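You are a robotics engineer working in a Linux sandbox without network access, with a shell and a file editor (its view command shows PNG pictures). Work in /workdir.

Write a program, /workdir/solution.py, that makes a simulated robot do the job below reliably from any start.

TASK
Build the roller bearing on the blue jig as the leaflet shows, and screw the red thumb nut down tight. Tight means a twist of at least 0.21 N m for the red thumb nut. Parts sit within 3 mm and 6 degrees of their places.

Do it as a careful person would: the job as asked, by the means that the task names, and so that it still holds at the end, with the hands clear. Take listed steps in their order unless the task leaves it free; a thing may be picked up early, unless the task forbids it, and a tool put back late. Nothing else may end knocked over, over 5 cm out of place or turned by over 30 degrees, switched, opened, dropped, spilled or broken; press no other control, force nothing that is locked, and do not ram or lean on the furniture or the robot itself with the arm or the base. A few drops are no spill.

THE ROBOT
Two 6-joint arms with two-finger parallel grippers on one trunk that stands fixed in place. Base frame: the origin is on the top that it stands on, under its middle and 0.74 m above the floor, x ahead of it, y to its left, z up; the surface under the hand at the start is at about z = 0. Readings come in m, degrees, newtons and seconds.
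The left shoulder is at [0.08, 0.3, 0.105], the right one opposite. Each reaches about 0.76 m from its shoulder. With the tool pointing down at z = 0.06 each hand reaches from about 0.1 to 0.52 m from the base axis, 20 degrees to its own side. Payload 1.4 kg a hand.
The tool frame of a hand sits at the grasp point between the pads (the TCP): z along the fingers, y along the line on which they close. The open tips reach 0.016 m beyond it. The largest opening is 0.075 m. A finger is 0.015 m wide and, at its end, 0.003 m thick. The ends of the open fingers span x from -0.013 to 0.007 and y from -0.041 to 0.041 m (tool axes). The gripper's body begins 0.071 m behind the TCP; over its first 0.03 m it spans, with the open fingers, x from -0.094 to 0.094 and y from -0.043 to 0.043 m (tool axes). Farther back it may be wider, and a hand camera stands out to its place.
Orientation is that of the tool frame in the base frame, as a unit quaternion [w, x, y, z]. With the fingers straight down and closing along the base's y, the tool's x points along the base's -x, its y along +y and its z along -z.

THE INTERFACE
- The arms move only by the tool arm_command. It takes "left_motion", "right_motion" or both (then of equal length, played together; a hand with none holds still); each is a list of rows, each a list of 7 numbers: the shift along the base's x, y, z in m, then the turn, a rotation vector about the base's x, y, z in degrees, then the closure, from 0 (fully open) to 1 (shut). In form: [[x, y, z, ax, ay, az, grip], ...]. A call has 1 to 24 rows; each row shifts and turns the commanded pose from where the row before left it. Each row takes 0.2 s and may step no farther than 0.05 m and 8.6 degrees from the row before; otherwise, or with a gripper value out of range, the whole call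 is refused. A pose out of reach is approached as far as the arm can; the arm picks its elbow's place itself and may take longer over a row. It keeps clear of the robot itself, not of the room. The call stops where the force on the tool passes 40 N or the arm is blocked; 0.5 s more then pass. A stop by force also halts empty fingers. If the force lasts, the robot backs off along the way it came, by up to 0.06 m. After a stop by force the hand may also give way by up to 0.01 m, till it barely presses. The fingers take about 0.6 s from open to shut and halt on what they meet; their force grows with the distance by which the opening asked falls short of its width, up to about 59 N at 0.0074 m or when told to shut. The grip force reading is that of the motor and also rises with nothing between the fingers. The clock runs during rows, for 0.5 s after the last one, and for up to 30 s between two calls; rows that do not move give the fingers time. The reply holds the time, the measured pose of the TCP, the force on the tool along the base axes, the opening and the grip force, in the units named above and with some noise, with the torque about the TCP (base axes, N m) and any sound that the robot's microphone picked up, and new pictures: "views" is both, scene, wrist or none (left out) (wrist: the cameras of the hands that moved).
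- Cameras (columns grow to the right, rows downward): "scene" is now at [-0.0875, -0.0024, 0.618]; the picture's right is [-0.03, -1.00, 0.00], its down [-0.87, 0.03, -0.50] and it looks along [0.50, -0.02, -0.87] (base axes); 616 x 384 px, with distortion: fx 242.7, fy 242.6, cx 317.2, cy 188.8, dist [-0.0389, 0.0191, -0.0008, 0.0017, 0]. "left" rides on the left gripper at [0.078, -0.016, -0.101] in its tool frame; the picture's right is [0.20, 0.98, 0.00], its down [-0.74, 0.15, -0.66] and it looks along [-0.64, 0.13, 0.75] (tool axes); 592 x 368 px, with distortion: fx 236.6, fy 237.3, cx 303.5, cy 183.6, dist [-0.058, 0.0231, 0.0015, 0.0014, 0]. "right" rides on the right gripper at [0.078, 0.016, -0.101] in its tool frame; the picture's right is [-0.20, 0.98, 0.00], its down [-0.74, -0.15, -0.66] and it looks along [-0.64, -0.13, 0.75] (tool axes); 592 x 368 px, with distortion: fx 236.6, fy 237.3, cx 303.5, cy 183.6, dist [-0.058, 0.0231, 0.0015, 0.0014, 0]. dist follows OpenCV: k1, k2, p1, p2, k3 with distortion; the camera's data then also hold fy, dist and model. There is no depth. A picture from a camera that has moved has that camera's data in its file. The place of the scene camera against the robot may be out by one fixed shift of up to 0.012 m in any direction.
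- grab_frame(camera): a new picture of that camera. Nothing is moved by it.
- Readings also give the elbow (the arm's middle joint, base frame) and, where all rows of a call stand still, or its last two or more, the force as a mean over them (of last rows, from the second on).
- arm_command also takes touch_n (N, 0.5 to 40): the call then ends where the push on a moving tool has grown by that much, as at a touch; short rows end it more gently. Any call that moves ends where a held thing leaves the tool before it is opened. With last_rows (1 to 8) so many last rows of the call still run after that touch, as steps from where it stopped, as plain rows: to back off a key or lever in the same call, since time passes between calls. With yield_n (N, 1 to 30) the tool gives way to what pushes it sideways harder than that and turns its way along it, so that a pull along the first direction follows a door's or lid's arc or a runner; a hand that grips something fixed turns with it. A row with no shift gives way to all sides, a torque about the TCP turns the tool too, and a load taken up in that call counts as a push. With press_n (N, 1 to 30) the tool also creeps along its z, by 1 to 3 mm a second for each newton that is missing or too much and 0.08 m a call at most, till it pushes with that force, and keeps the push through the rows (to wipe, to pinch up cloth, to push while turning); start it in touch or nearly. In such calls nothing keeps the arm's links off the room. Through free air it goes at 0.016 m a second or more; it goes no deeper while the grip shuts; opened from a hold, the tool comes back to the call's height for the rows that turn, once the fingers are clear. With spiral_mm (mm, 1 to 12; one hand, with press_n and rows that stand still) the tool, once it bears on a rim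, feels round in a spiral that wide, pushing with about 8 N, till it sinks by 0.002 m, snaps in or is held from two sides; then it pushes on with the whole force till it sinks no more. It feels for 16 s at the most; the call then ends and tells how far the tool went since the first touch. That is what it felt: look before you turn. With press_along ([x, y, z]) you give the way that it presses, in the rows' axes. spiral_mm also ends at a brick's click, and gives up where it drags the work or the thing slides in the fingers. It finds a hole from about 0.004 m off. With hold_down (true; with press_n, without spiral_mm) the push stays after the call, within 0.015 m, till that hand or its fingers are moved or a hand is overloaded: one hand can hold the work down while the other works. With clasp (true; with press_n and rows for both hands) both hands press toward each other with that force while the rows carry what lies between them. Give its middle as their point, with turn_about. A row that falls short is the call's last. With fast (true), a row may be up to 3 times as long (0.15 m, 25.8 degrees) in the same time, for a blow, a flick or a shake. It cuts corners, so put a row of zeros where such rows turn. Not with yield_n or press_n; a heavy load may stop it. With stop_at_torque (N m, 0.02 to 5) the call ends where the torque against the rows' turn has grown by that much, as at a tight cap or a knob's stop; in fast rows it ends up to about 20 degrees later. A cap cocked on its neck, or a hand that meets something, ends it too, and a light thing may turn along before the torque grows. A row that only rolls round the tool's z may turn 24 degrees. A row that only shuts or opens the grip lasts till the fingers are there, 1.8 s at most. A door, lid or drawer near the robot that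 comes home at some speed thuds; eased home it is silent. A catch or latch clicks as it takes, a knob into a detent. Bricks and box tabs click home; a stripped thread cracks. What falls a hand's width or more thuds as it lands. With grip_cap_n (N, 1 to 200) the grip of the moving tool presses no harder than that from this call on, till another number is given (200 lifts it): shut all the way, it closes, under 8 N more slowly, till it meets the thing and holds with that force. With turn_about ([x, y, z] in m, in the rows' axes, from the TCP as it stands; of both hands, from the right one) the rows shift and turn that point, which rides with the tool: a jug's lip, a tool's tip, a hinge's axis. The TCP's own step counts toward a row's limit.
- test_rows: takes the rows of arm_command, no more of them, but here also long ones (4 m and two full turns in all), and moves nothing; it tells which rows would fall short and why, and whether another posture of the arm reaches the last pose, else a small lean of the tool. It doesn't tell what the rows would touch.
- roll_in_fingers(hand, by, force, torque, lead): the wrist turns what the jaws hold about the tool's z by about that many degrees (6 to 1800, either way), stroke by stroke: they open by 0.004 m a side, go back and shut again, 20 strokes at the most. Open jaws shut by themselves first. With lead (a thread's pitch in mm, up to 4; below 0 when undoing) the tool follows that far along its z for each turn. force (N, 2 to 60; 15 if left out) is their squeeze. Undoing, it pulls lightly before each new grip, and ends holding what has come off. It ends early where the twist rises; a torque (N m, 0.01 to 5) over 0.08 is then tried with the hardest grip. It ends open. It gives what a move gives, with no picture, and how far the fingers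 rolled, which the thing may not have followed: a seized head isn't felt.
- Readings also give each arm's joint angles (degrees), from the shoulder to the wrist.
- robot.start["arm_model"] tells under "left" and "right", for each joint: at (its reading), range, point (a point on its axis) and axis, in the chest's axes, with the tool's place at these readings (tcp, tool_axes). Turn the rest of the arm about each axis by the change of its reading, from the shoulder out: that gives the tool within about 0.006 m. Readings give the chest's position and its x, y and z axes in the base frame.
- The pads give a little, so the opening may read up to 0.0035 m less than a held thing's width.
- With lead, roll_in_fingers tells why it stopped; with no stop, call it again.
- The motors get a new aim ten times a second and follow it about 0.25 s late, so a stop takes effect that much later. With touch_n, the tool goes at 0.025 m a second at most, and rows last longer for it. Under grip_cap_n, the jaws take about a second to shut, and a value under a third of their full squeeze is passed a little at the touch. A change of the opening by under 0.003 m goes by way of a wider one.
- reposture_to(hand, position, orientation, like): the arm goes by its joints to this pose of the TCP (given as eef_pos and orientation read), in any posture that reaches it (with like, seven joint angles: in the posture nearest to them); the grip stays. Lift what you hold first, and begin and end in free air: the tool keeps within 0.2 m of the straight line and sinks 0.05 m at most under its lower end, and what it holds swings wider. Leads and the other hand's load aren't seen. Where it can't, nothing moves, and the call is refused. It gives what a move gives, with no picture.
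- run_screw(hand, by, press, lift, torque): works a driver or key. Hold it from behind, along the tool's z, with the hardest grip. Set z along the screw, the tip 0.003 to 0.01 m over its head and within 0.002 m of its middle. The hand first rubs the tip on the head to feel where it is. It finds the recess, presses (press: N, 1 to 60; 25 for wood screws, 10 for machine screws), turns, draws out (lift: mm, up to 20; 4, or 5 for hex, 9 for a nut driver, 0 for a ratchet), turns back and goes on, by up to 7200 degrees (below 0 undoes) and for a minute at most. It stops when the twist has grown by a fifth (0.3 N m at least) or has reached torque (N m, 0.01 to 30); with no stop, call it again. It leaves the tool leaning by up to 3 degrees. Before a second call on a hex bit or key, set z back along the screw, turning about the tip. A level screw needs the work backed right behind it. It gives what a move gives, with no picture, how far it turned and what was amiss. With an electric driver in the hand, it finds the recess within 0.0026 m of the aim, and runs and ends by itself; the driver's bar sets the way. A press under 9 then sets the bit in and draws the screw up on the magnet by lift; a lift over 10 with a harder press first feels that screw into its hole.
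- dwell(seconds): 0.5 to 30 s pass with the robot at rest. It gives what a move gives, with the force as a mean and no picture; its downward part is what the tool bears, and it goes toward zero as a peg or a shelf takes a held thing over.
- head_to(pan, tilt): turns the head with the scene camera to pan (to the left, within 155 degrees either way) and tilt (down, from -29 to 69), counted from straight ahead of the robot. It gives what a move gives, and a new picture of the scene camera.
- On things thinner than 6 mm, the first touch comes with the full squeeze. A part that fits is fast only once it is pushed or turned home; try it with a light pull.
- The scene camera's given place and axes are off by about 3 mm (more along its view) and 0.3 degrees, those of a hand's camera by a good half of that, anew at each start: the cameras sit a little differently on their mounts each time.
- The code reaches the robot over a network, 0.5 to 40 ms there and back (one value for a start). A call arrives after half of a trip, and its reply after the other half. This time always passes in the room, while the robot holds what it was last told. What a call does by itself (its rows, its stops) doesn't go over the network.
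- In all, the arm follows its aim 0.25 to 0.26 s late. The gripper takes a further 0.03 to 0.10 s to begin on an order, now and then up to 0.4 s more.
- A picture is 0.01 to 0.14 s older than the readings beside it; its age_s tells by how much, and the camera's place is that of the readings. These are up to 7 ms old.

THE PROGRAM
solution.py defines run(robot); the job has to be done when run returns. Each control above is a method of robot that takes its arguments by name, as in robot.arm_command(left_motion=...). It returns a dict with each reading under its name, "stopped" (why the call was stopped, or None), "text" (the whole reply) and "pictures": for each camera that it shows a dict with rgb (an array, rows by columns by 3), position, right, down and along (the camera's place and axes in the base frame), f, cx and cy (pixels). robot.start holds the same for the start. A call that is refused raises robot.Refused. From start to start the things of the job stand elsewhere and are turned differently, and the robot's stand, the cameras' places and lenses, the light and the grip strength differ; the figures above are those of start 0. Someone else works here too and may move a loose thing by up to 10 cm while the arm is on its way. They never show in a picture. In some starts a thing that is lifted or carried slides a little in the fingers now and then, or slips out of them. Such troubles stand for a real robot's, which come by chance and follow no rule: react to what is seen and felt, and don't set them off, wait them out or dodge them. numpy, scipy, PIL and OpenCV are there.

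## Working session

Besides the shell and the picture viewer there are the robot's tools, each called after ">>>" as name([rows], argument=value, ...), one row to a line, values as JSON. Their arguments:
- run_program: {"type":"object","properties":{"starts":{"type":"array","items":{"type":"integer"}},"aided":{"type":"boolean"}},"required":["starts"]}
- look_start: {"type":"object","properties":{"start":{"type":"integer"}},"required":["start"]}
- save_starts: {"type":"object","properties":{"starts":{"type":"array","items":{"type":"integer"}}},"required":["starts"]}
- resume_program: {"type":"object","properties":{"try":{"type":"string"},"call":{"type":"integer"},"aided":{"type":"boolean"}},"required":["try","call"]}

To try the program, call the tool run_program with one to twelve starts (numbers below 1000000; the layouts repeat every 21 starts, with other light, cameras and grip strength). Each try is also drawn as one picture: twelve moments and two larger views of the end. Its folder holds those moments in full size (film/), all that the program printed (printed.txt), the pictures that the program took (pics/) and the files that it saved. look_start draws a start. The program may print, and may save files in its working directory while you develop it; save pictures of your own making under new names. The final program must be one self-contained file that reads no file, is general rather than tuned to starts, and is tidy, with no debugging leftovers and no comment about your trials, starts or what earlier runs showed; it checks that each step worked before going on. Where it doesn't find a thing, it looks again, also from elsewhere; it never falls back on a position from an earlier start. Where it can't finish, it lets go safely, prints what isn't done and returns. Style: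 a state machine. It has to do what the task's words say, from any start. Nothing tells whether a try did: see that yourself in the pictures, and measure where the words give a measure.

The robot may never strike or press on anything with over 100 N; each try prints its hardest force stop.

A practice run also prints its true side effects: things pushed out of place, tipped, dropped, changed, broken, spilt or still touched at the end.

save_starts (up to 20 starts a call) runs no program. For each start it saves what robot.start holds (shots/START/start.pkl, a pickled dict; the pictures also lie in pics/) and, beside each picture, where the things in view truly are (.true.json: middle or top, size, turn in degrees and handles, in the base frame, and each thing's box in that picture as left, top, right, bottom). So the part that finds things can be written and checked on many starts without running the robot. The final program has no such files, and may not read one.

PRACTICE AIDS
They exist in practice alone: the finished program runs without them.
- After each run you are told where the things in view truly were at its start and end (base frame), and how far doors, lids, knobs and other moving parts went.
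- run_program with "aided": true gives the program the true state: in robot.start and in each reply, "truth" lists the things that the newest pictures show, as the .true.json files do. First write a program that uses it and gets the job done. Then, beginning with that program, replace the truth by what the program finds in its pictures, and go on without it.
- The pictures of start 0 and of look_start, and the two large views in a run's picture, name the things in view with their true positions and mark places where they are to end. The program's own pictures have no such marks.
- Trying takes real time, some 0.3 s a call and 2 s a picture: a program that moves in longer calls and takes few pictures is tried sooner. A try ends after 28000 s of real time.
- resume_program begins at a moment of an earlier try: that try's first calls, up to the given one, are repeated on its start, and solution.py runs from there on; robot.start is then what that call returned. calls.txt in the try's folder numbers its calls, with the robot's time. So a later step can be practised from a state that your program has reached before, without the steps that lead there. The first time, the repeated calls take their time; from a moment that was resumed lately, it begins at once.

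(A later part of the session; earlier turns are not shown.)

```bash
cd /workdir && awk -F'[][]' '$2+0>=278 && $2+0<=304' runs/037_start125/trace.txt | grep -v -E 'fit sight|look bias|built \[|trim miss' | cut -c1-200 | head -70;  awk -F'[][]' '$2+0>=386 && $2+0<=400' runs/037_start125/trace.txt | grep -v -E 'fit sight|look bias|built \[' | cut -c1-200 | head -40
```

```text
[278  665.9]     arm_command left 9 p [324.   23.6 113.8] w 61.1 F [-0.3, 0.5, -0.1] T 0.02 5.2s
[278  665.9]       miss [ 0.01 -0.01  0.    0.14  0.   -0.13] mm [-0.46  0.41  0.11]
[278  665.9] == inspect 15
[278  665.9]       fit seated angle_ring_shape sup 0.87 n 68 d [-0.33  0.44  0.15] [-0.01  0.    0.  ]
[278  665.9] == choose 16
[278  665.9]    move ('right', 'clamp disc', array([ 458.96, -267.58,    0.  ]), 'pitch 0', 'cost 0.17', 'q', array([  5.4 ,  42.09, -30.76,  79.57,  -2.17,   0.43]), 'direct', True) cpu 0.4
[278  665.9] == approach 16
[279  671.6]     arm_command left 22 p [  8.2 577.3 151.9] w 75.1 F [-1.9, 2.0, 1.1] T 0.05 5.1s
[279  671.6]       miss [ 0.24  0.22 -0.67  0.13  0.31  0.13] mm [-2.54  1.74  1.93]
[280  676.2]     arm_command right 20 p [ 458.9 -263.9   71.1] w 72.0 F [-2.0, -0.8, -0.8] T 0.04 5.8s
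[280  676.2]       miss [ 0.47  0.22 -0.08  0.19  0.29 -0.68] mm [-0.9   3.58 -1.  ]
[280  676.2] == grasp 16
[281  678.6]     arm_command right 8 p [ 457.4 -271.2   16.5] w 71.9 F [0.1, 0.5, 2.4] T -0.03 2.6s
[281  678.6]       miss [-0.02  0.23 -0.05  0.55 -0.   -0.02] mm [-2.35 -0.38 -0.86]
[281  678.6]       swung [-0.25 -0.53  0.4 ] part-goal [-2.59 -1.44 -1.29] q [  5.03  43.51 -20.29  68.74  -2.19   0.22]
[282  679.8]     arm_command right 3 p [ 460.5 -270.6   17.5] w 72.0 F [-1.4, -0.4, -0.1] T -0.01 1.3s
[283  681.2]     arm_command right 1 p [ 460.7 -269.8   17.3] w 51.9 F [0.5, -0.1, 0.2] T -0.01 3.5s
[283  681.2]       fit measure_held close_disc_shape sup 1.00 n 48 d [-0.62 -0.2   0.36] [-0.16 -0.09 -0.  ]
[283  681.2]       held True [ 1.42 -0.22 17.62] [ -0.02   0.23 -57.3 ] vs plan [ 1.41 -0.15 -1.08]
[283  681.2] == carry 16
[284  685.4]     arm_command right 17 p [321.6  24.2 109.2] w 51.9 F [0.6, 0.4, -1.8] T 0.03 7.5s
[284  685.4]       miss [ 0.49  0.55 -0.84  0.28  0.33 -0.69] mm [-2.36  3.77 -0.05]
[284  685.4]       fit measure_held close_disc_shape sup 0.90 n 44 d [ 0.46 -0.27 -0.47] [-0.24 -0.52 -0.01]
[284  685.4]       fit measure_held close_disc_shape sup 0.90 n 44 d [ 0.72 -0.48 -0.96] [-0.55 -1.11 -0.01]
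[284  685.4]       fit measure_held close_disc_shape sup 0.90 n 44 d [ 0.6  -0.37 -3.72] [-0.41 -0.82 -0.01]
[284  685.4]       fit measure_held close_disc_shape sup 0.88 n 43 d [ 0.79 -0.53  1.92] [-0.65 -1.27 -0.01]
[284  685.4]       fit measure_held close_disc_shape sup 0.65 n 31 d [ 1.17 -0.63  4.58] [-0.59 -0.9  -0.01]
[284  685.4]       fit measure_held close_disc_shape sup 0.30 n 16 d [ 0.61 -0.77 -2.56] [-1.1  -2.   -0.02]
[284  685.4]       held True [ 0.88 -0.25 18.08] [  0.56   0.18 -57.29] vs plan [ 1.07 -0.19 -0.62]
[285  687.9]     arm_command right 8 p [325.3  16.5 104.4] w 51.9 F [2.2, 0.5, -1.1] T 0.02 5.3s
[285  687.9]       miss [-0.07  0.34 -0.31  0.08 -0.   -0.01] mm [ 0.99  0.24 -1.01]
[285  687.9] == line_up 16
[285  687.9]       fit measure_held close_disc_shape sup 0.88 n 43 d [ 0.13 -0.11 -0.31] [-0.26 -0.36 -0.01]
[285  687.9]       fit measure_held close_disc_shape sup 0.88 n 43 d [ 0.21 -0.18 -0.47] [-0.39 -0.6  -0.01]
[285  687.9]       fit measure_held close_disc_shape sup 0.88 n 43 d [ 0.14 -0.12 -3.34] [-0.28 -0.42 -0.01]
[285  687.9]       fit measure_held close_disc_shape sup 0.88 n 43 d [ 0.25 -0.21  2.45] [-0.43 -0.67 -0.02]
[285  687.9]       fit measure_held close_disc_shape sup 0.98 n 47 d [ 2.27 -2.12  4.04] [2.51 4.03 0.08]
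[285  687.9]       held True [-2.15 -0.97 20.01] [ -4.19   0.04 -57.14] vs plan [-3.52 -0.95  1.36]
[286  690.4]     arm_command right 8 p [319.3  21.9 105.3] w 51.9 F [1.2, 1.8, -1.1] T 0.01 5.0s
[286  690.4]       miss [ 0.13  0.14  0.23 -0.41 -0.23 -0.02] mm [ 0.33  0.76 -2.11]
[286  690.4]       fit measure_held close_disc_shape sup 1.00 n 48 d [-0.18  0.14  0.29] [0.31 0.25 0.01]
[286  690.4]       held True [-1.96 -0.93 19.7 ] [ -4.55  -0.11 -57.11] vs plan [-3.44 -0.97  1.06]
[286  690.4]       swung [ 0.69  0.2  -0.41] part-goal [-0.29  1.72  5.  ] tilt [-0.7  -0.83] q [ 47.88  34.57 -26.95  81.17  -6.27  72.6 ]
[287  691.8]     arm_command right 3 p [319.5  19.9 105. ] w 51.9 F [0.1, 0.0, -1.6] T -0.02 2.2s
[287  691.8] == insert 16
[287  691.8]       swung [ 0.98 -0.02  0.09] part-goal [ 0.3  -0.02  6.83] tilt [-0.87 -0.38] q [ 47.86  34.62 -26.99  81.51  -6.71  72.59]
[288  694.3]     arm_command right 9 p [318.1  21.2  97.8] w 51.9 F [0.9, 0.7, 1.9] T 0.02 3.6s
[288  694.3]       miss [ 0.02 -1.19 -0.33  0.32  0.05  0.05] mm [-0.07  0.39  9.62]
[289  696.6]     arm_command right 8 p [320.6  19.8 106.6] w 51.9 F [0.5, 1.2, -2.4] T 0.0 5.4s
[289  696.6]       miss [-0.02  0.17 -0.1   0.04  0.   -0.02] mm [ 0.23  0.06 -0.75]
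[289  696.6] == line_up 16
[289  696.6]       fit measure_held close_disc_shape sup 0.98 n 47 d [-0.05  0.01  0.09] [0.13 0.03 0.  ]
[289  696.6]       held True [-1.92 -0.95 19.61] [ -4.64  -0.2  -57.11] vs plan [-3.43 -1.02  0.97]
[289  696.6]       swung [ 0.95 -0.02  0.08] part-goal [ 0.27 -0.03  6.6 ] tilt [-0.5  -0.83] q [ 47.54  34.6  -27.3   81.71  -6.29  72.91]
[289  696.6] == insert 16
[289  696.6]       swung [ 1.23 -0.04  0.09] part-goal [ 0.27 -0.03  8.6 ] tilt [-0.5  -0.83] q [ 47.54  34.6  -27.3   81.71  -6.29  72.91]
[290  699.3]     arm_command right 9 p [320.8  19.8  97.8] w 51.9 F [0.5, 0.7, 2.9] T -0.01 4.2s
[290  699.3]       miss [ 0.07 -0.84 -0.93  0.82 -0.   -0.1 ] mm [-0.15  0.58  9.8 ]
[291  701.6]     arm_command right 8 p [322.   18.7 106.9] w 51.9 F [1.4, 1.4, -0.3] T 0.0 5.3s
[291  701.6]       miss [-0.07  0.16 -0.26  0.11 -0.21 -0.04] mm [ 1.15 -0.36 -0.09]
[291  701.6] == line_up 16
[291  701.6]       fit measure_held close_disc_shape sup 0.96 n 46 d [-0.05  0.04  0.09] [ 0.05 -0.1   0.  ]
[291  701.6]       held True [-1.86 -0.94 19.51] [ -4.59  -0.29 -57.11] vs plan [-3.36 -1.04  0.87]
[291  701.6]       swung [1.06 0.13 0.72] part-goal [ 2.27 -0.93  7.11] tilt [-0.99 -0.59] q [ 47.51  34.62 -27.47  81.8   -6.79  72.9 ]
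[292  702.9]     arm_command right 3 p [319.8  19.6 107.1] w 51.9 F [0.3, 1.4, -2.5] T 0.02 1.9s
[293  704.0]     arm_command right 3 p [319.4  20.  107.2] w 51.9 F [0.8, 0.1, -0.8] T -0.02 1.7s
[294  705.1]     arm_command right 3 p [319.5  19.9 107.2] w 51.9 F [0.7, 0.6, -1.9] T -0.02 1.8s
[294  705.1] == insert 16
[294  705.1]       swung [ 1.36 -0.01 -0.08] part-goal [-0.01  0.47  9.54] tilt [-0.33 -1.03] q [ 47.51  34.69 -27.53  82.08  -5.91  72.88]
[295  707.8]     arm_command right 10 p [319.4  19.1  97.7] w 51.9 F [-0.5, 0.2, 1.4] T -0.03 4.0s
[386  948.5]     arm_command right 6 p [327.1  18.7  90.4] w 29.9 F [0.1, -1.2, 0.3] T 0.07 3.9s
[386  948.5]       miss [ 0.39 -0.73  0.48 -0.67 -0.38 -0.82] mm [-0.09  1.63  2.92]
[387  950.3]     arm_command right 6 p [326.1  17.8  89.9] w 29.9 F [1.9, 0.6, 1.9] T 0.12 5.0s
[387  950.3]       miss [ 0.46 -0.9   0.71 -0.95 -0.68 -1.33] mm [0.38 1.04 2.95]
[388  952.2]     arm_command right 7 p [324.6  16.9  89.4] w 29.8 F [0.3, -0.5, 0.4] T 0.43 7.1s
[388  952.2]       miss [ 0.34 -0.84  0.59 -1.04 -0.78 -3.16] mm [ 1.47 -0.62  2.95]
[389  953.6]     arm_command right 4 p [324.1  17.1  89. ] w 29.8 F [2.5, 1.3, 5.1] T 0.55 4.8s
[389  953.6]       miss [ 0.35 -0.24 -0.3  -0.5  -0.41 -3.79] mm [0.91 0.46 2.74]
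[390  954.9]     arm_command right 4 p [323.4  17.2  88.8] w 29.9 F [2.4, 1.7, 2.6] T 0.64 4.3s
[390  954.9]       miss [ 0.32 -0.9   0.75 -1.39 -0.31 -4.12] mm [0.23 0.11 2.7 ]
[390  954.9] == release 17
[391  956.7]     arm_command right 7 p [323.3  17.6  88.8] w 48.0 F [0.4, 0.3, -0.7] T 0.03 6.7s
[391  956.7] PRINT Setback: the right arm stopped: right hand out of reach, approached as far as the arm can
[391  956.7] == recover 17
[391  956.7] == regrip 17
[392  957.6]     reposture_to right 0 p [324.5   9.9  97.7] w 48.1 F [-1.5, 0.0, -1.9] T -0.01 1.0s
[393  963.0]     arm_command right 24 p [324.9  21.4  92.3] w 50.3 F [1.9, 2.2, 0.0] T -0.01 5.8s
[394  964.6]     arm_command right 5 p [326.4  21.2  92.1] w 50.3 F [-0.9, 0.1, -0.4] T -0.02 2.1s
[394  964.6]       miss [ 0.04 -0.32  0.45 -0.    0.01  0.65] mm [-1.38 -1.73  0.21]
[395  965.5]     arm_command right 1 p [327.   23.3  92.1] w 30.4 F [-0.3, 1.0, -0.7] T 0.03 2.5s
[395  965.5] == screw 17
[396  967.3]     arm_command right 6 p [326.7  24.1  92.2] w 30.4 F [0.8, -1.0, 0.7] T 0.9 6.4s
[396  967.3]       miss [ 0.07 -0.7   0.15  0.97 -0.05 -6.2 ] mm [-0.28  0.51  4.21]
[397  968.6]     arm_command right 4 p [328.   22.9  92. ] w 30.4 F [1.1, -2.1, 2.0] T 1.03 4.6s
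[397  968.6]       miss [ 0.17 -0.6   0.07  1.17 -0.02 -6.36] mm [-0.58  0.28  3.96]
[397  968.6] == release 17
[398  970.8]     arm_command right 7 p [327.   21.  110.6] w 48.0 F [-0.5, -2.2, -0.5] T -0.05 4.6s
[398  970.8]       miss [ 0.03 -0.1   0.39 -0.11 -0.03  1.25] mm [-1.28 -1.45 -0.96]
[398  970.8] == inspect 17
[398  970.8]       fit seated close_nut_shape sup 0.78 n 47 d [0.25 0.82 0.04] [-0. -0. -0.]
[398  970.8] == choose 18
[398  970.8] == finish 18
[399  976.8]     arm_command right 24 p [ 133.9 -590.2  148.9] w 75.3 F [0.8, -2.7, 1.3] T -0.01 5.0s
[400  978.3]     arm_command right 5 p [   7.9 -573.8  150.2] w 75.3 F [-1.7, -1.8, 0.8] T 0.02 1.5s
[400  978.3]       miss [-0.2  -0.49  0.47 -0.2  -0.35 -1.07] mm [-2.52  1.79  0.17]
[400  978.3] PRINT The bearing is built and the thumb nut is tight.
[400  978.3] end
```

```bash
cd /workdir && ls && wc -l src/*.py && ls runs | tail -15
```

```text
bak
build.py
callno.py
dev.py
ed.py
exp
mont.py
pics
runs
shots
solution.py
src
start0
sum.py
tr.sh
v
   202 src/a_kin.py
    76 src/b_view.py
   170 src/c_fit.py
   226 src/d_shapes.py
   107 src/e_survey.py
    43 src/f_body.py
   132 src/g_space.py
   148 src/h_arm.py
   144 src/i_calib.py
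   130 src/j_parts.py
   160 src/k_hand.py
   178 src/l_bench.py
   281 src/m_plan.py
   442 src/n_job.py
  2439 total
035_start129
036_start112
036_start3
037_start106
037_start109
037_start112
037_start114
037_start117
037_start120
037_start121
037_start122
037_start123
037_start124
037_start125
037_start129
```

```bash
cd /workdir && cat src/g_space.py src/h_arm.py
```

```text
# --------------------------------------------------------------------------
# Free space and ways through it
# --------------------------------------------------------------------------

CLUTTER_TOP = 0.04


def hand_points(hand, opening):
    """Points all over the hand, in the tool's frame."""
    z = np.array([16.5, 11, 6, 0, -6, -12, -20, -30, -41, -52, -60]) * MM
    x0, x1, thick = (np.interp(-z, -FINGER_SECTIONS[:, 0], FINGER_SECTIONS[:, k]) for k in (1, 2, 3))
    fingers = [np.c_[x0 + (x1 - x0) * along, s * (opening / 2 + thick * across), z]
               for along in (0, 0.33, 0.67, 1) for across in (0, 1) for s in (1, -1)]
    body = block(np.linspace(-0.097, 0.0, 5), np.linspace(-0.049, 0.049, 5), (-0.061, -0.1))
    camera = np.array([0.085, -0.02 * SIDE[hand], -0.113])
    return np.vstack(fingers + [body, camera + SPHERE * 0.017, np.linspace(camera, (-0.02, 0, -0.135), 5)])


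def capsule_gap(points, a, b, radius):
    t = np.clip(((points - a) * (b - a)).sum(-1) / ((b - a) ** 2).sum(-1), 0, 1)
    return np.linalg.norm(points - a - t[..., None] * (b - a), axis=-1) - radius


def capsule(a, b, radius):
    return lambda p: capsule_gap(p, a, b, radius)


def column(place, radius, top):
    return lambda p: np.maximum(np.hypot(p[..., 0] - place[0], p[..., 1] - place[1]) - radius, p[..., 2] - top)


def slab(pose, half, top):
    return lambda p: np.maximum((np.abs(pose.to_local(p)[..., :2]) - half).max(-1), p[..., 2] - top)


def leaflet_wedge(pose, margin):
    top = LEAFLET_SLANT * np.cos(LEAFLET_LEAN)
    normals = np.array([(-np.cos(LEAFLET_LEAN), 0, np.sin(LEAFLET_LEAN)), (1, 0, 0), (0, 1, 0), (0, -1, 0), (0, 0, 1)])
    sides = np.array([0, LEAFLET_DEPTH, LEAFLET_HALF, LEAFLET_HALF, top]) + margin
    return lambda p: (pose.to_local(p) @ normals.T - sides).max(-1)


STAND = ([capsule(*TRUNK_AXIS, TRUNK_RADIUS), column(np.zeros(3), TRUNK_FOOT, 0.046)]
         + [slab(Pose(arm_base(hand)), MOUNT_HALF, MOUNT_TOP) for hand in SIDE])


def arm_obstacles(hand, foot, q):
    tool = forward(hand, q)
    links = arm_capsules(hand, q) + [(*tool.to_world(block((-0.05, 0.05), [0], [-0.1])), 0.07),
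                                     (*tool.to_world(np.array([(-0.01, 0, -0.06), (0.0, 0, -0.01)])), 0.045)]
    return [capsule(foot.to_world(a), foot.to_world(b), radius + 4 * MM) for a, b, radius in links]


def least_gap(obstacles, points):
    return np.min([obstacle(points) for obstacle in obstacles], axis=0)


def arm_gap(obstacles, hand, foot, postures, points, exposed):
    """The least gap of an arm from the obstacles and of these points on its tool from its own upper arm.

    Of the points, only the exposed ones count against the obstacles.
    """
    cloud = np.array([forward(hand, q).to_world(points) for q in postures])
    links = [arm_capsules(hand, q) for q in postures]
    a, b, radius = (np.array([[link[k] for link in arm] for arm in links]) for k in range(3))
    beads = a[:, 2:, None] + (b - a)[:, 2:, None] * np.linspace(0, 1, 4)[:, None]
    own = [capsule_gap(cloud, a[:, k, None], b[:, k, None], radius[0, k]).min() for k in (0, 1)]
    return min(least_gap(obstacles, foot.to_world(cloud[:, exposed])).min(),
               (least_gap(obstacles, foot.to_world(beads)) - radius[:, 2:, None]).min(), *own)


class Space:
    """What an arm must not touch: things as they truly stand, and the robot's body as the robot itself reckons it.

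    Each obstacle gives the points' distances from it.
    """

    def __init__(self, floor, things):
        self.things, self.body = [lambda p: p[..., 2] - floor] + things + STAND, list(STAND)

    def add_arm(self, eye, q):
        self.things += arm_obstacles(eye.hand, eye.foot, q + eye.zeros)
        self.body += arm_obstacles(eye.hand, Pose(), q)

    def gap(self, points):
        return least_gap(self.things, points)

    def room(self, eye, postures, points, among_parts=False):
        """The least gap of an arm in these postures; among the parts, the fingers may come close to things."""
        return min(arm_gap(self.things, eye.hand, eye.foot, postures + eye.zeros, points, points[:, 2] < (-0.06 if among_parts else 1)),
                   arm_gap(self.body, eye.hand, Pose(), postures, points, slice(None)))


def between(a, b, step):
    """Postures from a (left out) to b, no joint turning by more than step at a time."""
    count = max(1, int(np.ceil(np.abs((b - a) / step).max())))
    return [a + (b - a) * k / count for k in range(1, count + 1)]


JOINT_COST = np.array([1.0, 1.0, 0.8, 0.5, 0.5, 0.25])


def find_way(space, eye, start, goal, points, margin=0.012):
    """Postures that lead from start to goal by straight joint moves; None if there are none."""
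    margin = min(margin, space.room(eye, [start, goal], points) - 2 * MM)

    def free(a, b):
        postures = between(a, b, 3 * DEG / JOINT_COST)
        return all(space.room(eye, part, points) >= margin for part in (postures[::-4], postures))

    def length(way):
        return sum(np.linalg.norm((b - a) * JOINT_COST) for a, b in zip([start] + way, way))

    def drawn_in(swing, roll):
        for reach, height, pitch in ((0.3, 0.16, 10), (0.36, 0.2, 30), (0.24, 0.15, 0), (0.3, 0.25, 30), (0.4, 0.38, 70)):
            place = arm_base(eye.hand) * [1, 1, 0] + heading(swing) * reach + UP * height
            q = inverse(eye.hand, Pose(place, tool_axes(swing, pitch * DEG)))
            if joint_room(q) > 0:
                yield np.r_[q[:5], roll]

    if free(start, goal):
        return [goal]
    middle, up = (start + goal) / 2, np.array([0, -1, 0, 0, 0, 0]) * DEG
    ways = [[middle + lift * up, goal] for lift in (5, 10, 20)]
    ways += [[start + lift * up, goal + lift * up, goal] for lift in (10, 20)]
    vias = [via for q in (start, middle, goal) for via in drawn_in(q[0], q[5])]
    ways += [way for via in vias for way in ([via, goal], [via, goal + 15 * up, goal], [start + 15 * up, via, goal])]
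    ways += [[a, b, goal] for a, b in zip(drawn_in(start[0], start[5]), drawn_in(goal[0], goal[5]))]
    ways += [[a, b, goal] for a, b in zip(drawn_in(start[0], 0.0), drawn_in(goal[0], 0.0))]
    return next((way for way in sorted(ways, key=length) if all(map(free, [start] + way, way))), None)


# --------------------------------------------------------------------------
# Moving an arm
# --------------------------------------------------------------------------

FULL_OPENING = 0.075
PLAY = np.array([0.17, 0.05, 0.05, 0.06, 0.12, 0.18]) * DEG
DRAG = np.array([0.33, 0.1, 0.85, 0.75, 0.75, 0.65]) * DEG
DRAG_PER_TORQUE = np.array([0, 0.12, 0, 0, 0, 0]) * DEG
STIFFNESS = np.array([80, 80, 80, 10, 10, 10])
BRISK, GENTLE, SLOW = 0.045, 0.021, 0.005
BACK_OFF = np.repeat([0.025, 15 * DEG], 3)


class Setback(Exception):
    """Something did not go as planned; the job takes stock and goes on."""


class Arm:
    """One arm in terms of its motors' angles.

    Friction holds each joint short of its aim, so the aim is set ahead by a
    lead that is learnt on the way.  side tells on which side of its play each
    joint rests; goals are postures of the links, which lag by that play.
    """

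    def __init__(self, robot, name):
        self.robot, self.name = robot, name
        self.reply = robot.start
        self.q = joints_of_reply(name, self.reply)
        self.aim, self.trail, self.cornered = None, [], False
        self.side, self.load, self.grip = np.zeros(6), NO_LOAD, 0.0
        self.learnt = np.zeros((2, 6))

    @property
    def opening(self):
        return self.reply[self.name + "_gripper_width"]

    @property
    def links(self):
        return self.q - PLAY * self.side

    @property
    def state(self):
        return self.q, self.side, self.load

    def note(self, reply, passed=()):
        """Take in a reply, after a move through the postures passed."""
        self.reply = reply
        for q in list(passed) + [joints_of_reply(self.name, reply)]:
            self.side = np.clip(self.side + (q - self.q) / PLAY, -1, 1)
            self.q = q

    def lead(self, q, way):
        """How far the aim lies ahead of q for joints that go that way (1 or -1; 0 to rest)."""
        own = weight_torques(self.name, q)
        drag = DRAG + DRAG_PER_TORQUE * np.abs(own) + (self.learnt[0] - self.learnt[1]) / 2
        return way * drag + self.learnt.mean(0) - (weight_torques(self.name, q, self.load) - own) / STIFFNESS

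    def learn(self, goal, way):
        miss = np.clip(goal - self.q, -0.8 * DEG, 0.8 * DEG)
        self.learnt = np.clip(self.learnt + 0.3 * miss * np.array([way > 0, way < 0]), -1.2 * DEG, 1.2 * DEG)

    def fix_aim(self):
        """Make the aim known again after a call that ended early; where it ran out of reach, go back along the trail."""
        self.aim = self.q + self.lead(self.q, 0)
        here = tool = forward(self.name, self.aim)
        while self.cornered and self.trail and (np.abs(here.twist_to(tool)) < BACK_OFF).all():
            self.aim = self.trail.pop()
            tool = forward(self.name, self.aim)
        self.cornered = False
        x, y, z, w = Rotation.from_matrix(tool.R).as_quat()
        self.note(self.robot.reposture_to(hand=self.name, position=tool.p.tolist(), orientation=[w, x, y, z],
                                          like=reading_of_joints(self.name, self.aim)))

    def send(self, aims, grips=None, passed=(), look=False, **options):
        """Play a row for each aim; raises Setback if the call ends early."""
        path = [self.aim] + aims
        poses = [forward(self.name, q) for q in path]
        grips = grips or [self.grip] * len(aims)
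        rows = [[*(a.twist_to(b) / np.repeat([1, DEG], 3)).tolist(), float(grip)]
                for a, b, grip in zip(poses, poses[1:], grips)]
        self.aim, self.grip = aims[-1], grips[-1]
        for first in range(0, len(rows), 24):
            if look and first + 24 >= len(rows):
                options["views"] = "wrist"
            reply = self.robot.arm_command(**{self.name + "_motion": rows[first:first + 24]}, **options)
            stop = reply["stopped"] or next((key for key in reply if "out of reach" in key), None)
            if stop:
                self.note(reply)
                self.trail += aims[:np.argmin(np.abs(np.array(path) - self.q).max(1))]
                self.aim, self.cornered = None, "out of reach" in stop
                raise Setback(f"the {self.name} arm stopped: {stop}")
        self.trail = self.trail[-100:] + aims
        self.note(reply, passed)

    def rows_to(self, a, b, pace=BRISK):
        """Aims from a (left out) to b, each within the limits of a row."""
        count = 1
        while True:
            aims = [a + (b - a) * k / count for k in range(count + 1)]
            poses = [forward(self.name, q) for q in aims]
            steps = np.linalg.norm(np.reshape([p.twist_to(n) for p, n in zip(poses, poses[1:])], (-1, 2, 3)), axis=2)
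            excess = (steps / [pace, 8.4 * DEG]).max()
            if excess <= 1:
                return aims[1:]
            count = max(count + 1, int(count * excess))

    def follow(self, legs, opening=None, settle=1, look=False, open_first=False):
        """Go by straight joint moves through legs, a list of (posture, pace).

        After settle rows of rest the aim is drawn back, which stops all creep.
        """
        if self.aim is None:
            self.fix_aim()
        aims, passed, way, run = [self.aim] * (1 + open_first), [self.q], np.zeros(6), np.zeros(6)
        for links, pace in legs:
            q = passed[-1]
            step = links - q + PLAY * np.where(way, way, self.side)
            way = np.where(np.abs(step) > 0.1 * DEG, np.sign(step), way)
            goal = np.where(np.abs(step) > 0.1 * DEG, links + PLAY * way, q)
            run = np.where(run * (goal - q) > 0, run, 0) + goal - q
            start = q + self.lead(q, way)
            if pace < BRISK and np.abs(start - aims[-1]).max() > 1 * DEG:
                aims += self.rows_to(aims[-1], start)
            aims += self.rows_to(aims[-1], goal + self.lead(goal, way), pace)
            passed.append(goal)
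        if settle:
            aims += aims[-1:] * settle + [goal + self.lead(goal, 0.2 * way)]
        grips = None if opening is None else [1 - opening / FULL_OPENING] * (len(aims) - 1)
        self.send(aims[1:], grips, passed[1:-1], look)
        return goal, way * (np.abs(run) > 0.7 * DEG)

    def trim(self, links, tolerance):
        """Inch the joints toward links till each is within its tolerance; they move in jerks."""
        push, last, rest = np.zeros(6), np.zeros(6), self.q
        for _ in range(8):
            way = np.sign(links - self.links) * (np.abs(links - self.links) > tolerance)
            if not way.any():
                break
            push = np.where(way == last, push + 0.1 * DEG, -0.05 * DEG)
            goal, last = np.where(way, links + PLAY * way, np.where(np.isinf(tolerance), rest, self.q)), way
            aim = goal + self.lead(goal, way) + way * push
            self.send([aim, aim, goal + self.lead(goal, 0)])

    def set_opening(self, opening, look=False):
        self.send([self.aim], [1 - opening / FULL_OPENING], look=look)
```

```bash
cd /workdir && cat src/n_job.py
```

```text
# --------------------------------------------------------------------------
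# The job
# --------------------------------------------------------------------------

HOVER = 7 * MM
FLEX = 0.15   # of how far a hand stays short of its aim, the share that the motors do not show
SURVEY_PANS = (0, 45, -45)
NOWHERE = Pose((10.0, 0.0, 0.0))
SNUG, TIGHT = 0.25, 0.45   # N m as read, the wrist's friction included
NUT_GRIP_LEVEL, NUT_TURN_LEVEL = NUT.seat + 3 * MM, NUT.seat - 1 * MM
FREE_TURNS = 4   # the nut needs more than that to get from the stud's tip to the disc
MOST_SETBACKS, MOST_MOVES, MOST_SEARCHES, MOST_TRIES, MOST_TURNS = 10, 30, 2, 5, 12


class Aim:
    """Where to aim a held part, given that it may be off from where it seems, most of all along the line of sight."""

    def __init__(self, sight):
        draws = np.random.default_rng(0).standard_t(3, (2000, 4))
        self.errors = (0.45 * draws[:, :3] + 1.1 * draws[:, 3:] * sight) * MM
        self.weights, self.shift, self.tries = np.ones(len(draws)), np.zeros(3), 0

    def chances(self, shifts):
        """For each shift and each error, whether the part goes in."""
        return ramp(np.linalg.norm((shifts[:, None] + self.errors)[..., :2], axis=2), 1.4 * MM, 0.8 * MM)

    def landed(self, offset, rim):
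        """Aim anew, as the part landed at offset from its entry; rim gives the height of what lies around that."""
        places = offset + self.errors
        self.weights *= 1 - 0.95 * self.chances(offset[None])[0]
        if rim:
            self.weights /= 1 + ((places[:, 2] - rim(places)) / (0.7 * MM)) ** 2
        shifts = grid_shifts(4 * MM, 0.3 * MM)
        self.shift, self.tries = shifts[np.argmax(self.chances(shifts) @ self.weights)], self.tries + 1


class Step:
    """What has been tried for the part that comes next."""

    def __init__(self):
        self.setbacks = self.moves = self.searches = 0
        self.failed, self.outlooks = [], []
        self.turned, self.stroke, self.grip = 0.0, None, None

    def shuns(self, part):
        return sum(flat_distance(part.pose.p, place) < 0.01 for place in self.failed) > 1


class Job:
    """The state machine: each state is a method that returns the next one."""

    def __init__(self, robot):
        self.robot = robot
        self.hands = [Hand(robot, name) for name in SIDE]
        self.hand = self.bench = self.planner = self.move = self.stand = self.aim = None
        self.calibrated, self.step = [], Step()

    def run(self, state):
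        while state:
            try:
                state = state()
            except (Setback, self.robot.Refused) as setback:
                print("Setback:", setback)
                self.step.setbacks += 1
                if state in (self.approach, self.grasp):
                    self.planner.mishaps.append(self.move)
                state = self.recover if self.step.setbacks <= MOST_SETBACKS else self.give_up

    # ---- looking and travelling ------------------------------------------

    def scene(self, reply):
        view = View(reply["pictures"]["scene"])
        colour = view.bench_colour()
        view.balance(BENCH_GREEN if colour is None else colour)
        hide_stand(view)
        for hand in self.hands:
            hide_arm(view, hand.name, hand.arm.q, hand.arm.opening)
        return view

    def look(self):
        """The working hand's last picture, with its camera's pose checked against the jig."""
        hand = self.hand
        if hand.part and not hand.grips(hand.part.kind):
            raise Setback(f"the {hand.part.kind.name} slipped out")
        view, state = hand.view(), hand.arm.state
        covers = [(hand.eye.tool(*state) @ hand.held, hand.part.kind.tube)] if hand.part else []
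        self.bench.sight(hand.eye, state, view, covers)
        hand.bias = view.pose @ hand.eye.camera(state).inv()
        return view

    def way(self, hand, start, goal, opening=None, margin=0.012):
        """Legs from one posture to another, above the parts."""
        points = np.vstack([hand.points(), hand.points(opening)])
        way = find_way(self.planner.space(hand), hand.eye, start, goal, points, margin)
        if way is None:
            raise Setback(f"no free way for the {hand.name} arm")
        return [(q, BRISK) for q in way]

    def travel(self, hand, goal, opening=None, settle=2, margin=0.012):
        """Go to a posture, and take a picture there unless the arm is not to settle."""
        hand.bias = Pose()
        hand.arm.follow(self.way(hand, hand.arm.links, goal, opening, margin), opening, settle, look=settle > 0)

    def park(self, hand):
        if np.abs(hand.arm.q - park_posture(hand.name)).max() > 5 * DEG:
            self.travel(hand, park_posture(hand.name), FULL_OPENING, settle=0)

    def use(self, hand):
        """Make hand the working one; at its first use its arm is calibrated."""
        self.park(self.planner.other(hand))
        self.hand = hand
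        if hand not in self.calibrated:
            shots = []
            for q in self.planner.sighting_postures(hand, 6):
                self.travel(hand, q, FULL_OPENING, settle=3, margin=0.025)
                hand.check_mount()
                shots.append((hand.arm.state, hand.view()))
            if not self.bench.calibrate(hand.eye, shots):
                raise Setback(f"the {hand.name} camera did not find the jig")
            self.calibrated.append(hand)
        return hand

    # ---- handling ----------------------------------------------------------

    def lift_to(self, stand):
        """Legs that lift the held part from where it is and take it above a stand."""
        hand = self.hand
        over_jig = flat_distance(hand.part_pose.p, self.bench.jig.p) < OUTER.radius
        legs = hand.lift((OVER_STUD if over_jig else CARRY_LEVEL) - hand.part_pose.p[2])
        hand.bias = Pose()
        return legs + self.way(hand, legs[-1][0], stand.above)

    def let_go(self, level, opening, look=False):
        """Open the fingers and lift their tips to a level."""
        hand = self.hand
        hand.hold(None, None)
        hand.arm.follow(hand.lift(level - hand.tip_level), min(opening, FULL_OPENING), 1 + look, look, open_first=True)

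    def put_down_here(self):
        hand = self.hand
        if hand.part:
            hand.arm.follow(hand.shaft(hand.tool, [0.0, -hand.part_pose.p[2]], SLOW), settle=2)

    def entry(self):
        """The pose at which the held part enters its place."""
        return Pose(self.bench.entry(self.hand.part.kind) + self.aim.shift, self.stand.pose.R)

    def hover(self, legs, level):
        """After legs, come from a level to just above the entry, from where the shoulder alone gets there."""
        hand, entry = self.hand, self.entry()
        tool = entry @ hand.held.inv()
        down = hand.shaft(tool, [level - entry.p[2], HOVER + 6 * MM, 0.0])
        posture = down.pop()[0]
        posture[1] += HOVER / joint_twists(hand.name, posture, entry.p)[2, 1]
        hand.arm.learn(*hand.arm.follow(legs + down + [(posture, GENTLE)], settle=3, look=True))

    def watch(self):
        """Measure the part in the fingers and those on the jig in the last picture."""
        hand, kind = self.hand, self.hand.part.kind
        view = self.look()
        if not hand.measure_held(view) and self.step.setbacks < 4:
            raise Setback(f"the {kind.name} has shifted in the fingers")
        if kind is not OUTER:
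            self.bench.watch_built(view, [(hand.part_pose, kind.tube)])

    def around_nut(self, yaws, level):
        """Legs that turn the hand about the stud."""
        tools = [Pose(self.bench.jig.p + UP * level, rot_z(yaw)) @ self.step.grip for yaw in yaws]
        return [(q, BRISK) for q in map(self.hand.posture, tools) if q is not None]

    def nut_yaws(self):
        """The yaws of the stroke that lie behind the hand and those that lie ahead of it."""
        stroke = self.step.stroke
        now = (self.hand.tool @ self.step.grip.inv()).yaw
        at = int(np.argmin(np.abs(wrap(np.array(stroke) - now))))
        return stroke[at::-1], stroke[at + 1:]

    def built_in(self, pose):
        self.bench.built.append(Part(self.bench.next_kind, pose))
        self.step = Step()
        return self.choose

    # ---- states ----------------------------------------------------------

    def begin(self):
        """Find the jig, the tray and the leaflet."""
        view = self.scene(self.robot.start)
        jig = find_jig(view)
        for pan in SURVEY_PANS:
            if jig is None:
                view = self.scene(self.robot.head_to(pan=pan / 2, tilt=52))
                jig = find_jig(view)
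        if jig is None:
            print("Not done: nothing is built, as the blue jig was not found.")
            return None
        self.bench = Bench(jig, find_tray(view), find_leaflet(view, jig) or NOWHERE, [hand.eye for hand in self.hands])
        self.planner = Planner(self.bench, self.hands)
        for hand in self.hands:
            hand.check_mount()
        return self.survey

    def survey(self):
        """Find the loose parts with the head camera, the arms out of its way."""
        bench = self.bench
        for hand in self.hands:
            self.park(hand)
        views = [self.scene(self.robot.head_to(pan=pan, tilt=62)) for pan in SURVEY_PANS]
        if not self.calibrated:
            bench.leaflet = find_leaflet(views[0], bench.jig) or bench.leaflet
            bench.sight(bench.head, views[0].told, views[0], rough=True)
            self.use(self.planner.builder)
            bench.leaflet = upright(bench.leaflet.shifted(bench.head.x[:3]))
        bench.loose = []
        for view in views:
            bench.sight(bench.head, view.told, view)
            bench.add(find_parts(view, bench.wanted(), (0.42, 0.0), (0.52, 0.8), bench.ground))
        return self.choose

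    def search(self):
        """Look for the next part: with the head camera, then from close by, outward from where a part went missing."""
        step = self.step
        if not step.outlooks:
            step.searches += 1
            step.failed, step.outlooks = [], self.planner.outlooks(self.bench.last_loss)
            return self.survey if step.searches <= MOST_SEARCHES else self.give_up
        hand, posture, place = step.outlooks.pop(0)
        self.travel(self.use(hand), posture, FULL_OPENING, margin=0.02)
        self.bench.refresh(self.look(), place, 0.16)
        return self.choose

    def choose(self):
        step = self.step
        if self.bench.next_kind is None:
            return self.finish
        self.move = self.planner.next_move(self.hand, [part for part in self.bench.loose if not step.shuns(part)])
        if self.move is None:
            return self.search
        step.moves += 1
        return self.approach if step.moves <= MOST_MOVES else self.give_up

    def approach(self):
        """Go above the part, and see whether it is still there."""
        move, hand = self.move, self.use(self.move.hand)
        part, kind, expected = move.part, move.part.kind, move.part.pose.p
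        self.travel(hand, move.pick.above, kind.widths[0])
        if part not in self.bench.refresh(self.look(), expected):
            self.step.failed.append(expected)
            self.bench.forget(part)
            return self.choose
        move.pick = part.kind is kind and self.planner.taking(hand, part, part.pose, move.grip, move.pick.pose)
        return self.grasp if move.pick and flat_distance(expected, part.pose.p) < 0.015 else self.choose

    def grasp(self):
        move, hand = self.move, self.hand
        part, kind, tool = move.part, move.part.kind, move.pick.pose @ move.grip
        hand.arm.learn(*hand.arm.follow(hand.shaft(tool, [CARRY_LEVEL, 8 * MM, 0.0]), settle=2))
        hand.trim(hand.tool.to_world(PAD), tool.to_world(PAD), np.array([0.9, 1.3, 1.3]) * MM)
        self.step.failed.append(part.pose.p)
        if (hand.tool.p - tool.p)[2] > 4.5 * MM:
            raise Setback(f"the fingers did not get down beside the {kind.name}")
        hand.arm.set_opening(0.0, look=True)
        if not hand.grips(kind):
            raise Setback(f"the fingers missed the {kind.name}")
        self.step.failed.pop()
        self.bench.forget(part)
        view, across = self.look(), hand.tool.R[:, 1]
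        hand.hold(part, hand.tool.inv() @ move.pick.pose.shifted(across * ((hand.tool.p - tool.p) @ across)))
        hand.measure_held(view, standing=True)
        return self.carry if move.direct else self.set_down

    def set_down(self):
        """Leave the held part on a free place of the bench."""
        hand, part = self.hand, self.hand.part
        stand = self.planner.leaving(hand, part, hand.held.inv()) or self.planner.leaving(hand, part, self.move.grip)
        if stand is None:
            raise Setback(f"no place to leave the {part.kind.name}")
        hand.arm.follow(self.lift_to(stand), settle=2, look=True)
        self.bench.refresh(self.look(), stand.pose.p)
        if self.planner.free_room(part, stand.pose.p) < 8 * MM:
            raise Setback(f"the place for the {part.kind.name} is taken")
        tool = stand.pose @ hand.held.inv()
        hand.arm.follow(hand.shaft(tool, [CARRY_LEVEL, 6 * MM]) + hand.shaft(tool, [6 * MM, -2 * MM], SLOW), settle=2)
        part.pose, part.brought = upright(hand.part_pose @ Pose(UP * part.kind.height / 2)), True
        part.kind = ROLLER if abs(stand.pose.R[2, 0]) > 0.5 else part.kind
        self.let_go(CARRY_LEVEL + part.kind.pinch[2], hand.arm.opening + 2 * LET_GO)
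        self.bench.loose.append(part)
        return self.choose

    def carry(self):
        hand, kind = self.hand, self.hand.part.kind
        self.stand = self.planner.entering(hand, kind, hand.held.inv()) or self.planner.entering(hand, kind, self.move.grip)
        if self.stand is None:
            raise Setback(f"the {kind.name} cannot be built in as it is held")
        self.aim = Aim(self.stand.pose.R @ unit(hand.held.to_local(hand.eye.mount.p) - UP * kind.height / 2))
        legs = self.lift_to(self.stand)
        if kind is ROLLER:
            self.hover(legs + legs[-1:], OVER_STUD)
        else:
            hand.arm.follow(legs, settle=2, look=True)
            self.watch()
            self.hover([], hand.part_pose.p[2])
        return self.line_up

    def line_up(self):
        """Bring the part, as the camera shows it, level and straight above its entry."""
        hand = self.hand
        for _ in range(3):
            self.watch()
            pose, goal = hand.part_pose, self.entry().p
            if pose.R[2, 2] < np.cos(3 * DEG) or pose.p[2] < goal[2] + 2 * MM:
                self.hover([], pose.p[2])
            elif hand.trim(pose.p, goal, np.array([np.inf, 0.35, 0.3]) * MM) > 2.5 * MM:
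                hand.arm.send([hand.arm.aim], look=True)
            else:
                break
        return self.insert

    def insert(self):
        """Lower the part gently; if it lands on a rim, lift it and line it up again."""
        hand, kind = self.hand, self.hand.part.kind
        entry = self.entry()
        tool = Pose(entry.p, hand.part_pose.R) @ hand.held.inv()
        depth = kind.entry - kind.release + (2 * MM if kind.release == kind.seat else 0)
        start = hand.arm.links + hand.swung(hand.part_pose.p, entry.p - UP * 2 * MM) * [0, 1, 0, 0, 0, 0]
        first = min(depth, 12 * MM)
        hand.arm.follow([(start, SLOW)] + hand.shaft(tool, [-2 * MM, -first], SLOW), settle=2)
        offset = hand.part_pose.p - self.bench.entry(kind)
        if offset[2] > min(5 * MM - first, -3.2 * MM):
            self.aim.landed(offset + UP * FLEX * (offset[2] + first), self.bench.pocket_rim if kind is ROLLER else None)
            if self.aim.tries == MOST_TRIES:
                raise Setback(f"the {kind.name} did not go in")
            self.hover([], hand.part_pose.p[2])
            return self.line_up
        if depth > first:
            hand.arm.follow(hand.shaft(tool, [-first, -depth], 2 * SLOW), settle=2)
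        if kind is not NUT:
            return self.release
        self.step.stroke, self.step.grip = self.planner.stroke(hand, self.move.grip), hand.held.inv()
        hand.hold(None, None)
        return self.screw

    def screw(self):
        """Turn the nut clockwise for one stroke, in shorter steps once it begins to bind."""
        arm, yaws, twists = self.hand.arm, self.nut_yaws()[1], [0.0]
        while yaws:
            count = 1 if twists[-1] > SNUG else 3 if self.step.turned > FREE_TURNS * 2 * np.pi else 16
            legs, yaws = self.around_nut(yaws[:count], NUT_TURN_LEVEL), yaws[count:]
            if legs:
                arm.follow(legs)
                twists.append(arm.reply[arm.name + "_ft_torque"][2])
                self.step.turned += len(legs) * STROKE_STEP
            if min(twists[-2:]) > TIGHT:
                return self.release
        return self.regrip if self.step.turned < MOST_TURNS * 2 * np.pi else self.give_up

    def regrip(self):
        """Turn the open fingers back, and take the nut again."""
        hand, step = self.hand, self.step
        step.grip = self.move.grip
        hand.arm.follow(self.around_nut(self.nut_yaws()[0], NUT_GRIP_LEVEL), NUT.widths[0], settle=2, open_first=True)
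        hand.arm.set_opening(0.0)
        if not hand.grips(NUT):
            step.stroke = None
            raise Setback("the thumb nut is not on the stud")
        return self.screw

    def release(self):
        self.let_go(OVER_STUD, self.hand.arm.opening + LET_GO * (3 if self.step.stroke else 1), look=True)
        return self.inspect

    def inspect(self):
        """See whether the part that left the fingers over the jig sits in its place."""
        view = self.look()
        self.bench.watch_built(view, [])
        pose = self.bench.seated(view, self.bench.next_kind)
        if pose:
            return self.built_in(pose)
        self.bench.refresh(view, self.bench.jig.p, 0.2)
        return self.press

    def press(self):
        """Push the part home with the shut fingertips; where they stop tells whether it is there."""
        hand, kind = self.hand, self.bench.next_kind
        seat = self.bench.seat(kind)
        top, proud = kind.seat + kind.height, np.inf
        for turn in (15, 195, 105, 285) if kind.face[0] else (0, 0):
            point = seat + heading(turn * DEG) * (kind.radius - 2.5 * MM) * (kind.face[0] > 0) + UP * kind.height
            stand, grip = self.planner.touching(hand, self.bench.jig.to_world(point))
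            self.travel(hand, stand.above, 0.0)
            self.look()
            tool = stand.pose @ grip
            hand.arm.follow(hand.shaft(tool, [hand.tip_level - top, 0.015]) + hand.shaft(tool, [0.015, -0.014], SLOW), settle=2)
            before, proud = proud, hand.tip_level - top
            hand.arm.follow(hand.lift(max(OVER_STUD, top + 0.015) - hand.tip_level))
            if proud < -2.5 * MM:
                self.step.stroke = None
                return self.choose
            if max(proud, before if kind.face[0] else 0.0) < 2.5 * MM:
                return self.built_in(Pose(seat))
        raise Setback(f"the {kind.name} stands proud of its place")

    def recover(self):
        """Get clear of the work; a part that is still held is put down, to be taken anew."""
        hand = self.hand
        if hand is None:
            return self.survey
        if hand.part and hand.grips(hand.part.kind):
            return self.set_down
        if self.step.stroke and hand.tip_level < STUD[3]:
            return self.regrip
        lost, over_jig = hand.part, flat_distance(hand.tool.to_world(PAD), self.bench.jig.p) < OUTER.radius + 0.02
        self.bench.last_loss = hand.tool.p if lost else self.bench.last_loss
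        opening = self.move.part.kind.widths[0] if self.move and not over_jig else hand.arm.opening + LET_GO
        self.let_go(OVER_STUD, opening, look=True)
        if lost and over_jig:
            return self.inspect
        self.bench.refresh(self.look(), hand.tool.p, 0.2)
        return self.choose

    def finish(self):
        for hand in self.hands:
            self.park(hand)
        print("The bearing is built and the thumb nut is tight.")

    def give_up(self):
        """Put down what is held, get the hands clear, and tell what is left to do."""
        hand = self.hand
        ways_out = [self.set_down] if hand and hand.part and hand.grips(hand.part.kind) else []
        ways_out += [self.put_down_here, lambda: self.let_go(OVER_STUD, hand.arm.opening + 2 * LET_GO)] if hand else []
        for action in ways_out + [lambda each=each: self.park(each) for each in self.hands]:
            try:
                action()
            except (Setback, self.robot.Refused) as setback:
                print("Setback:", setback)
        print("Not done:", ", ".join(kind.name for kind in STEPS[len(self.bench.built):]))


def run(robot):
    job = Job(robot)
    job.run(job.begin)
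```

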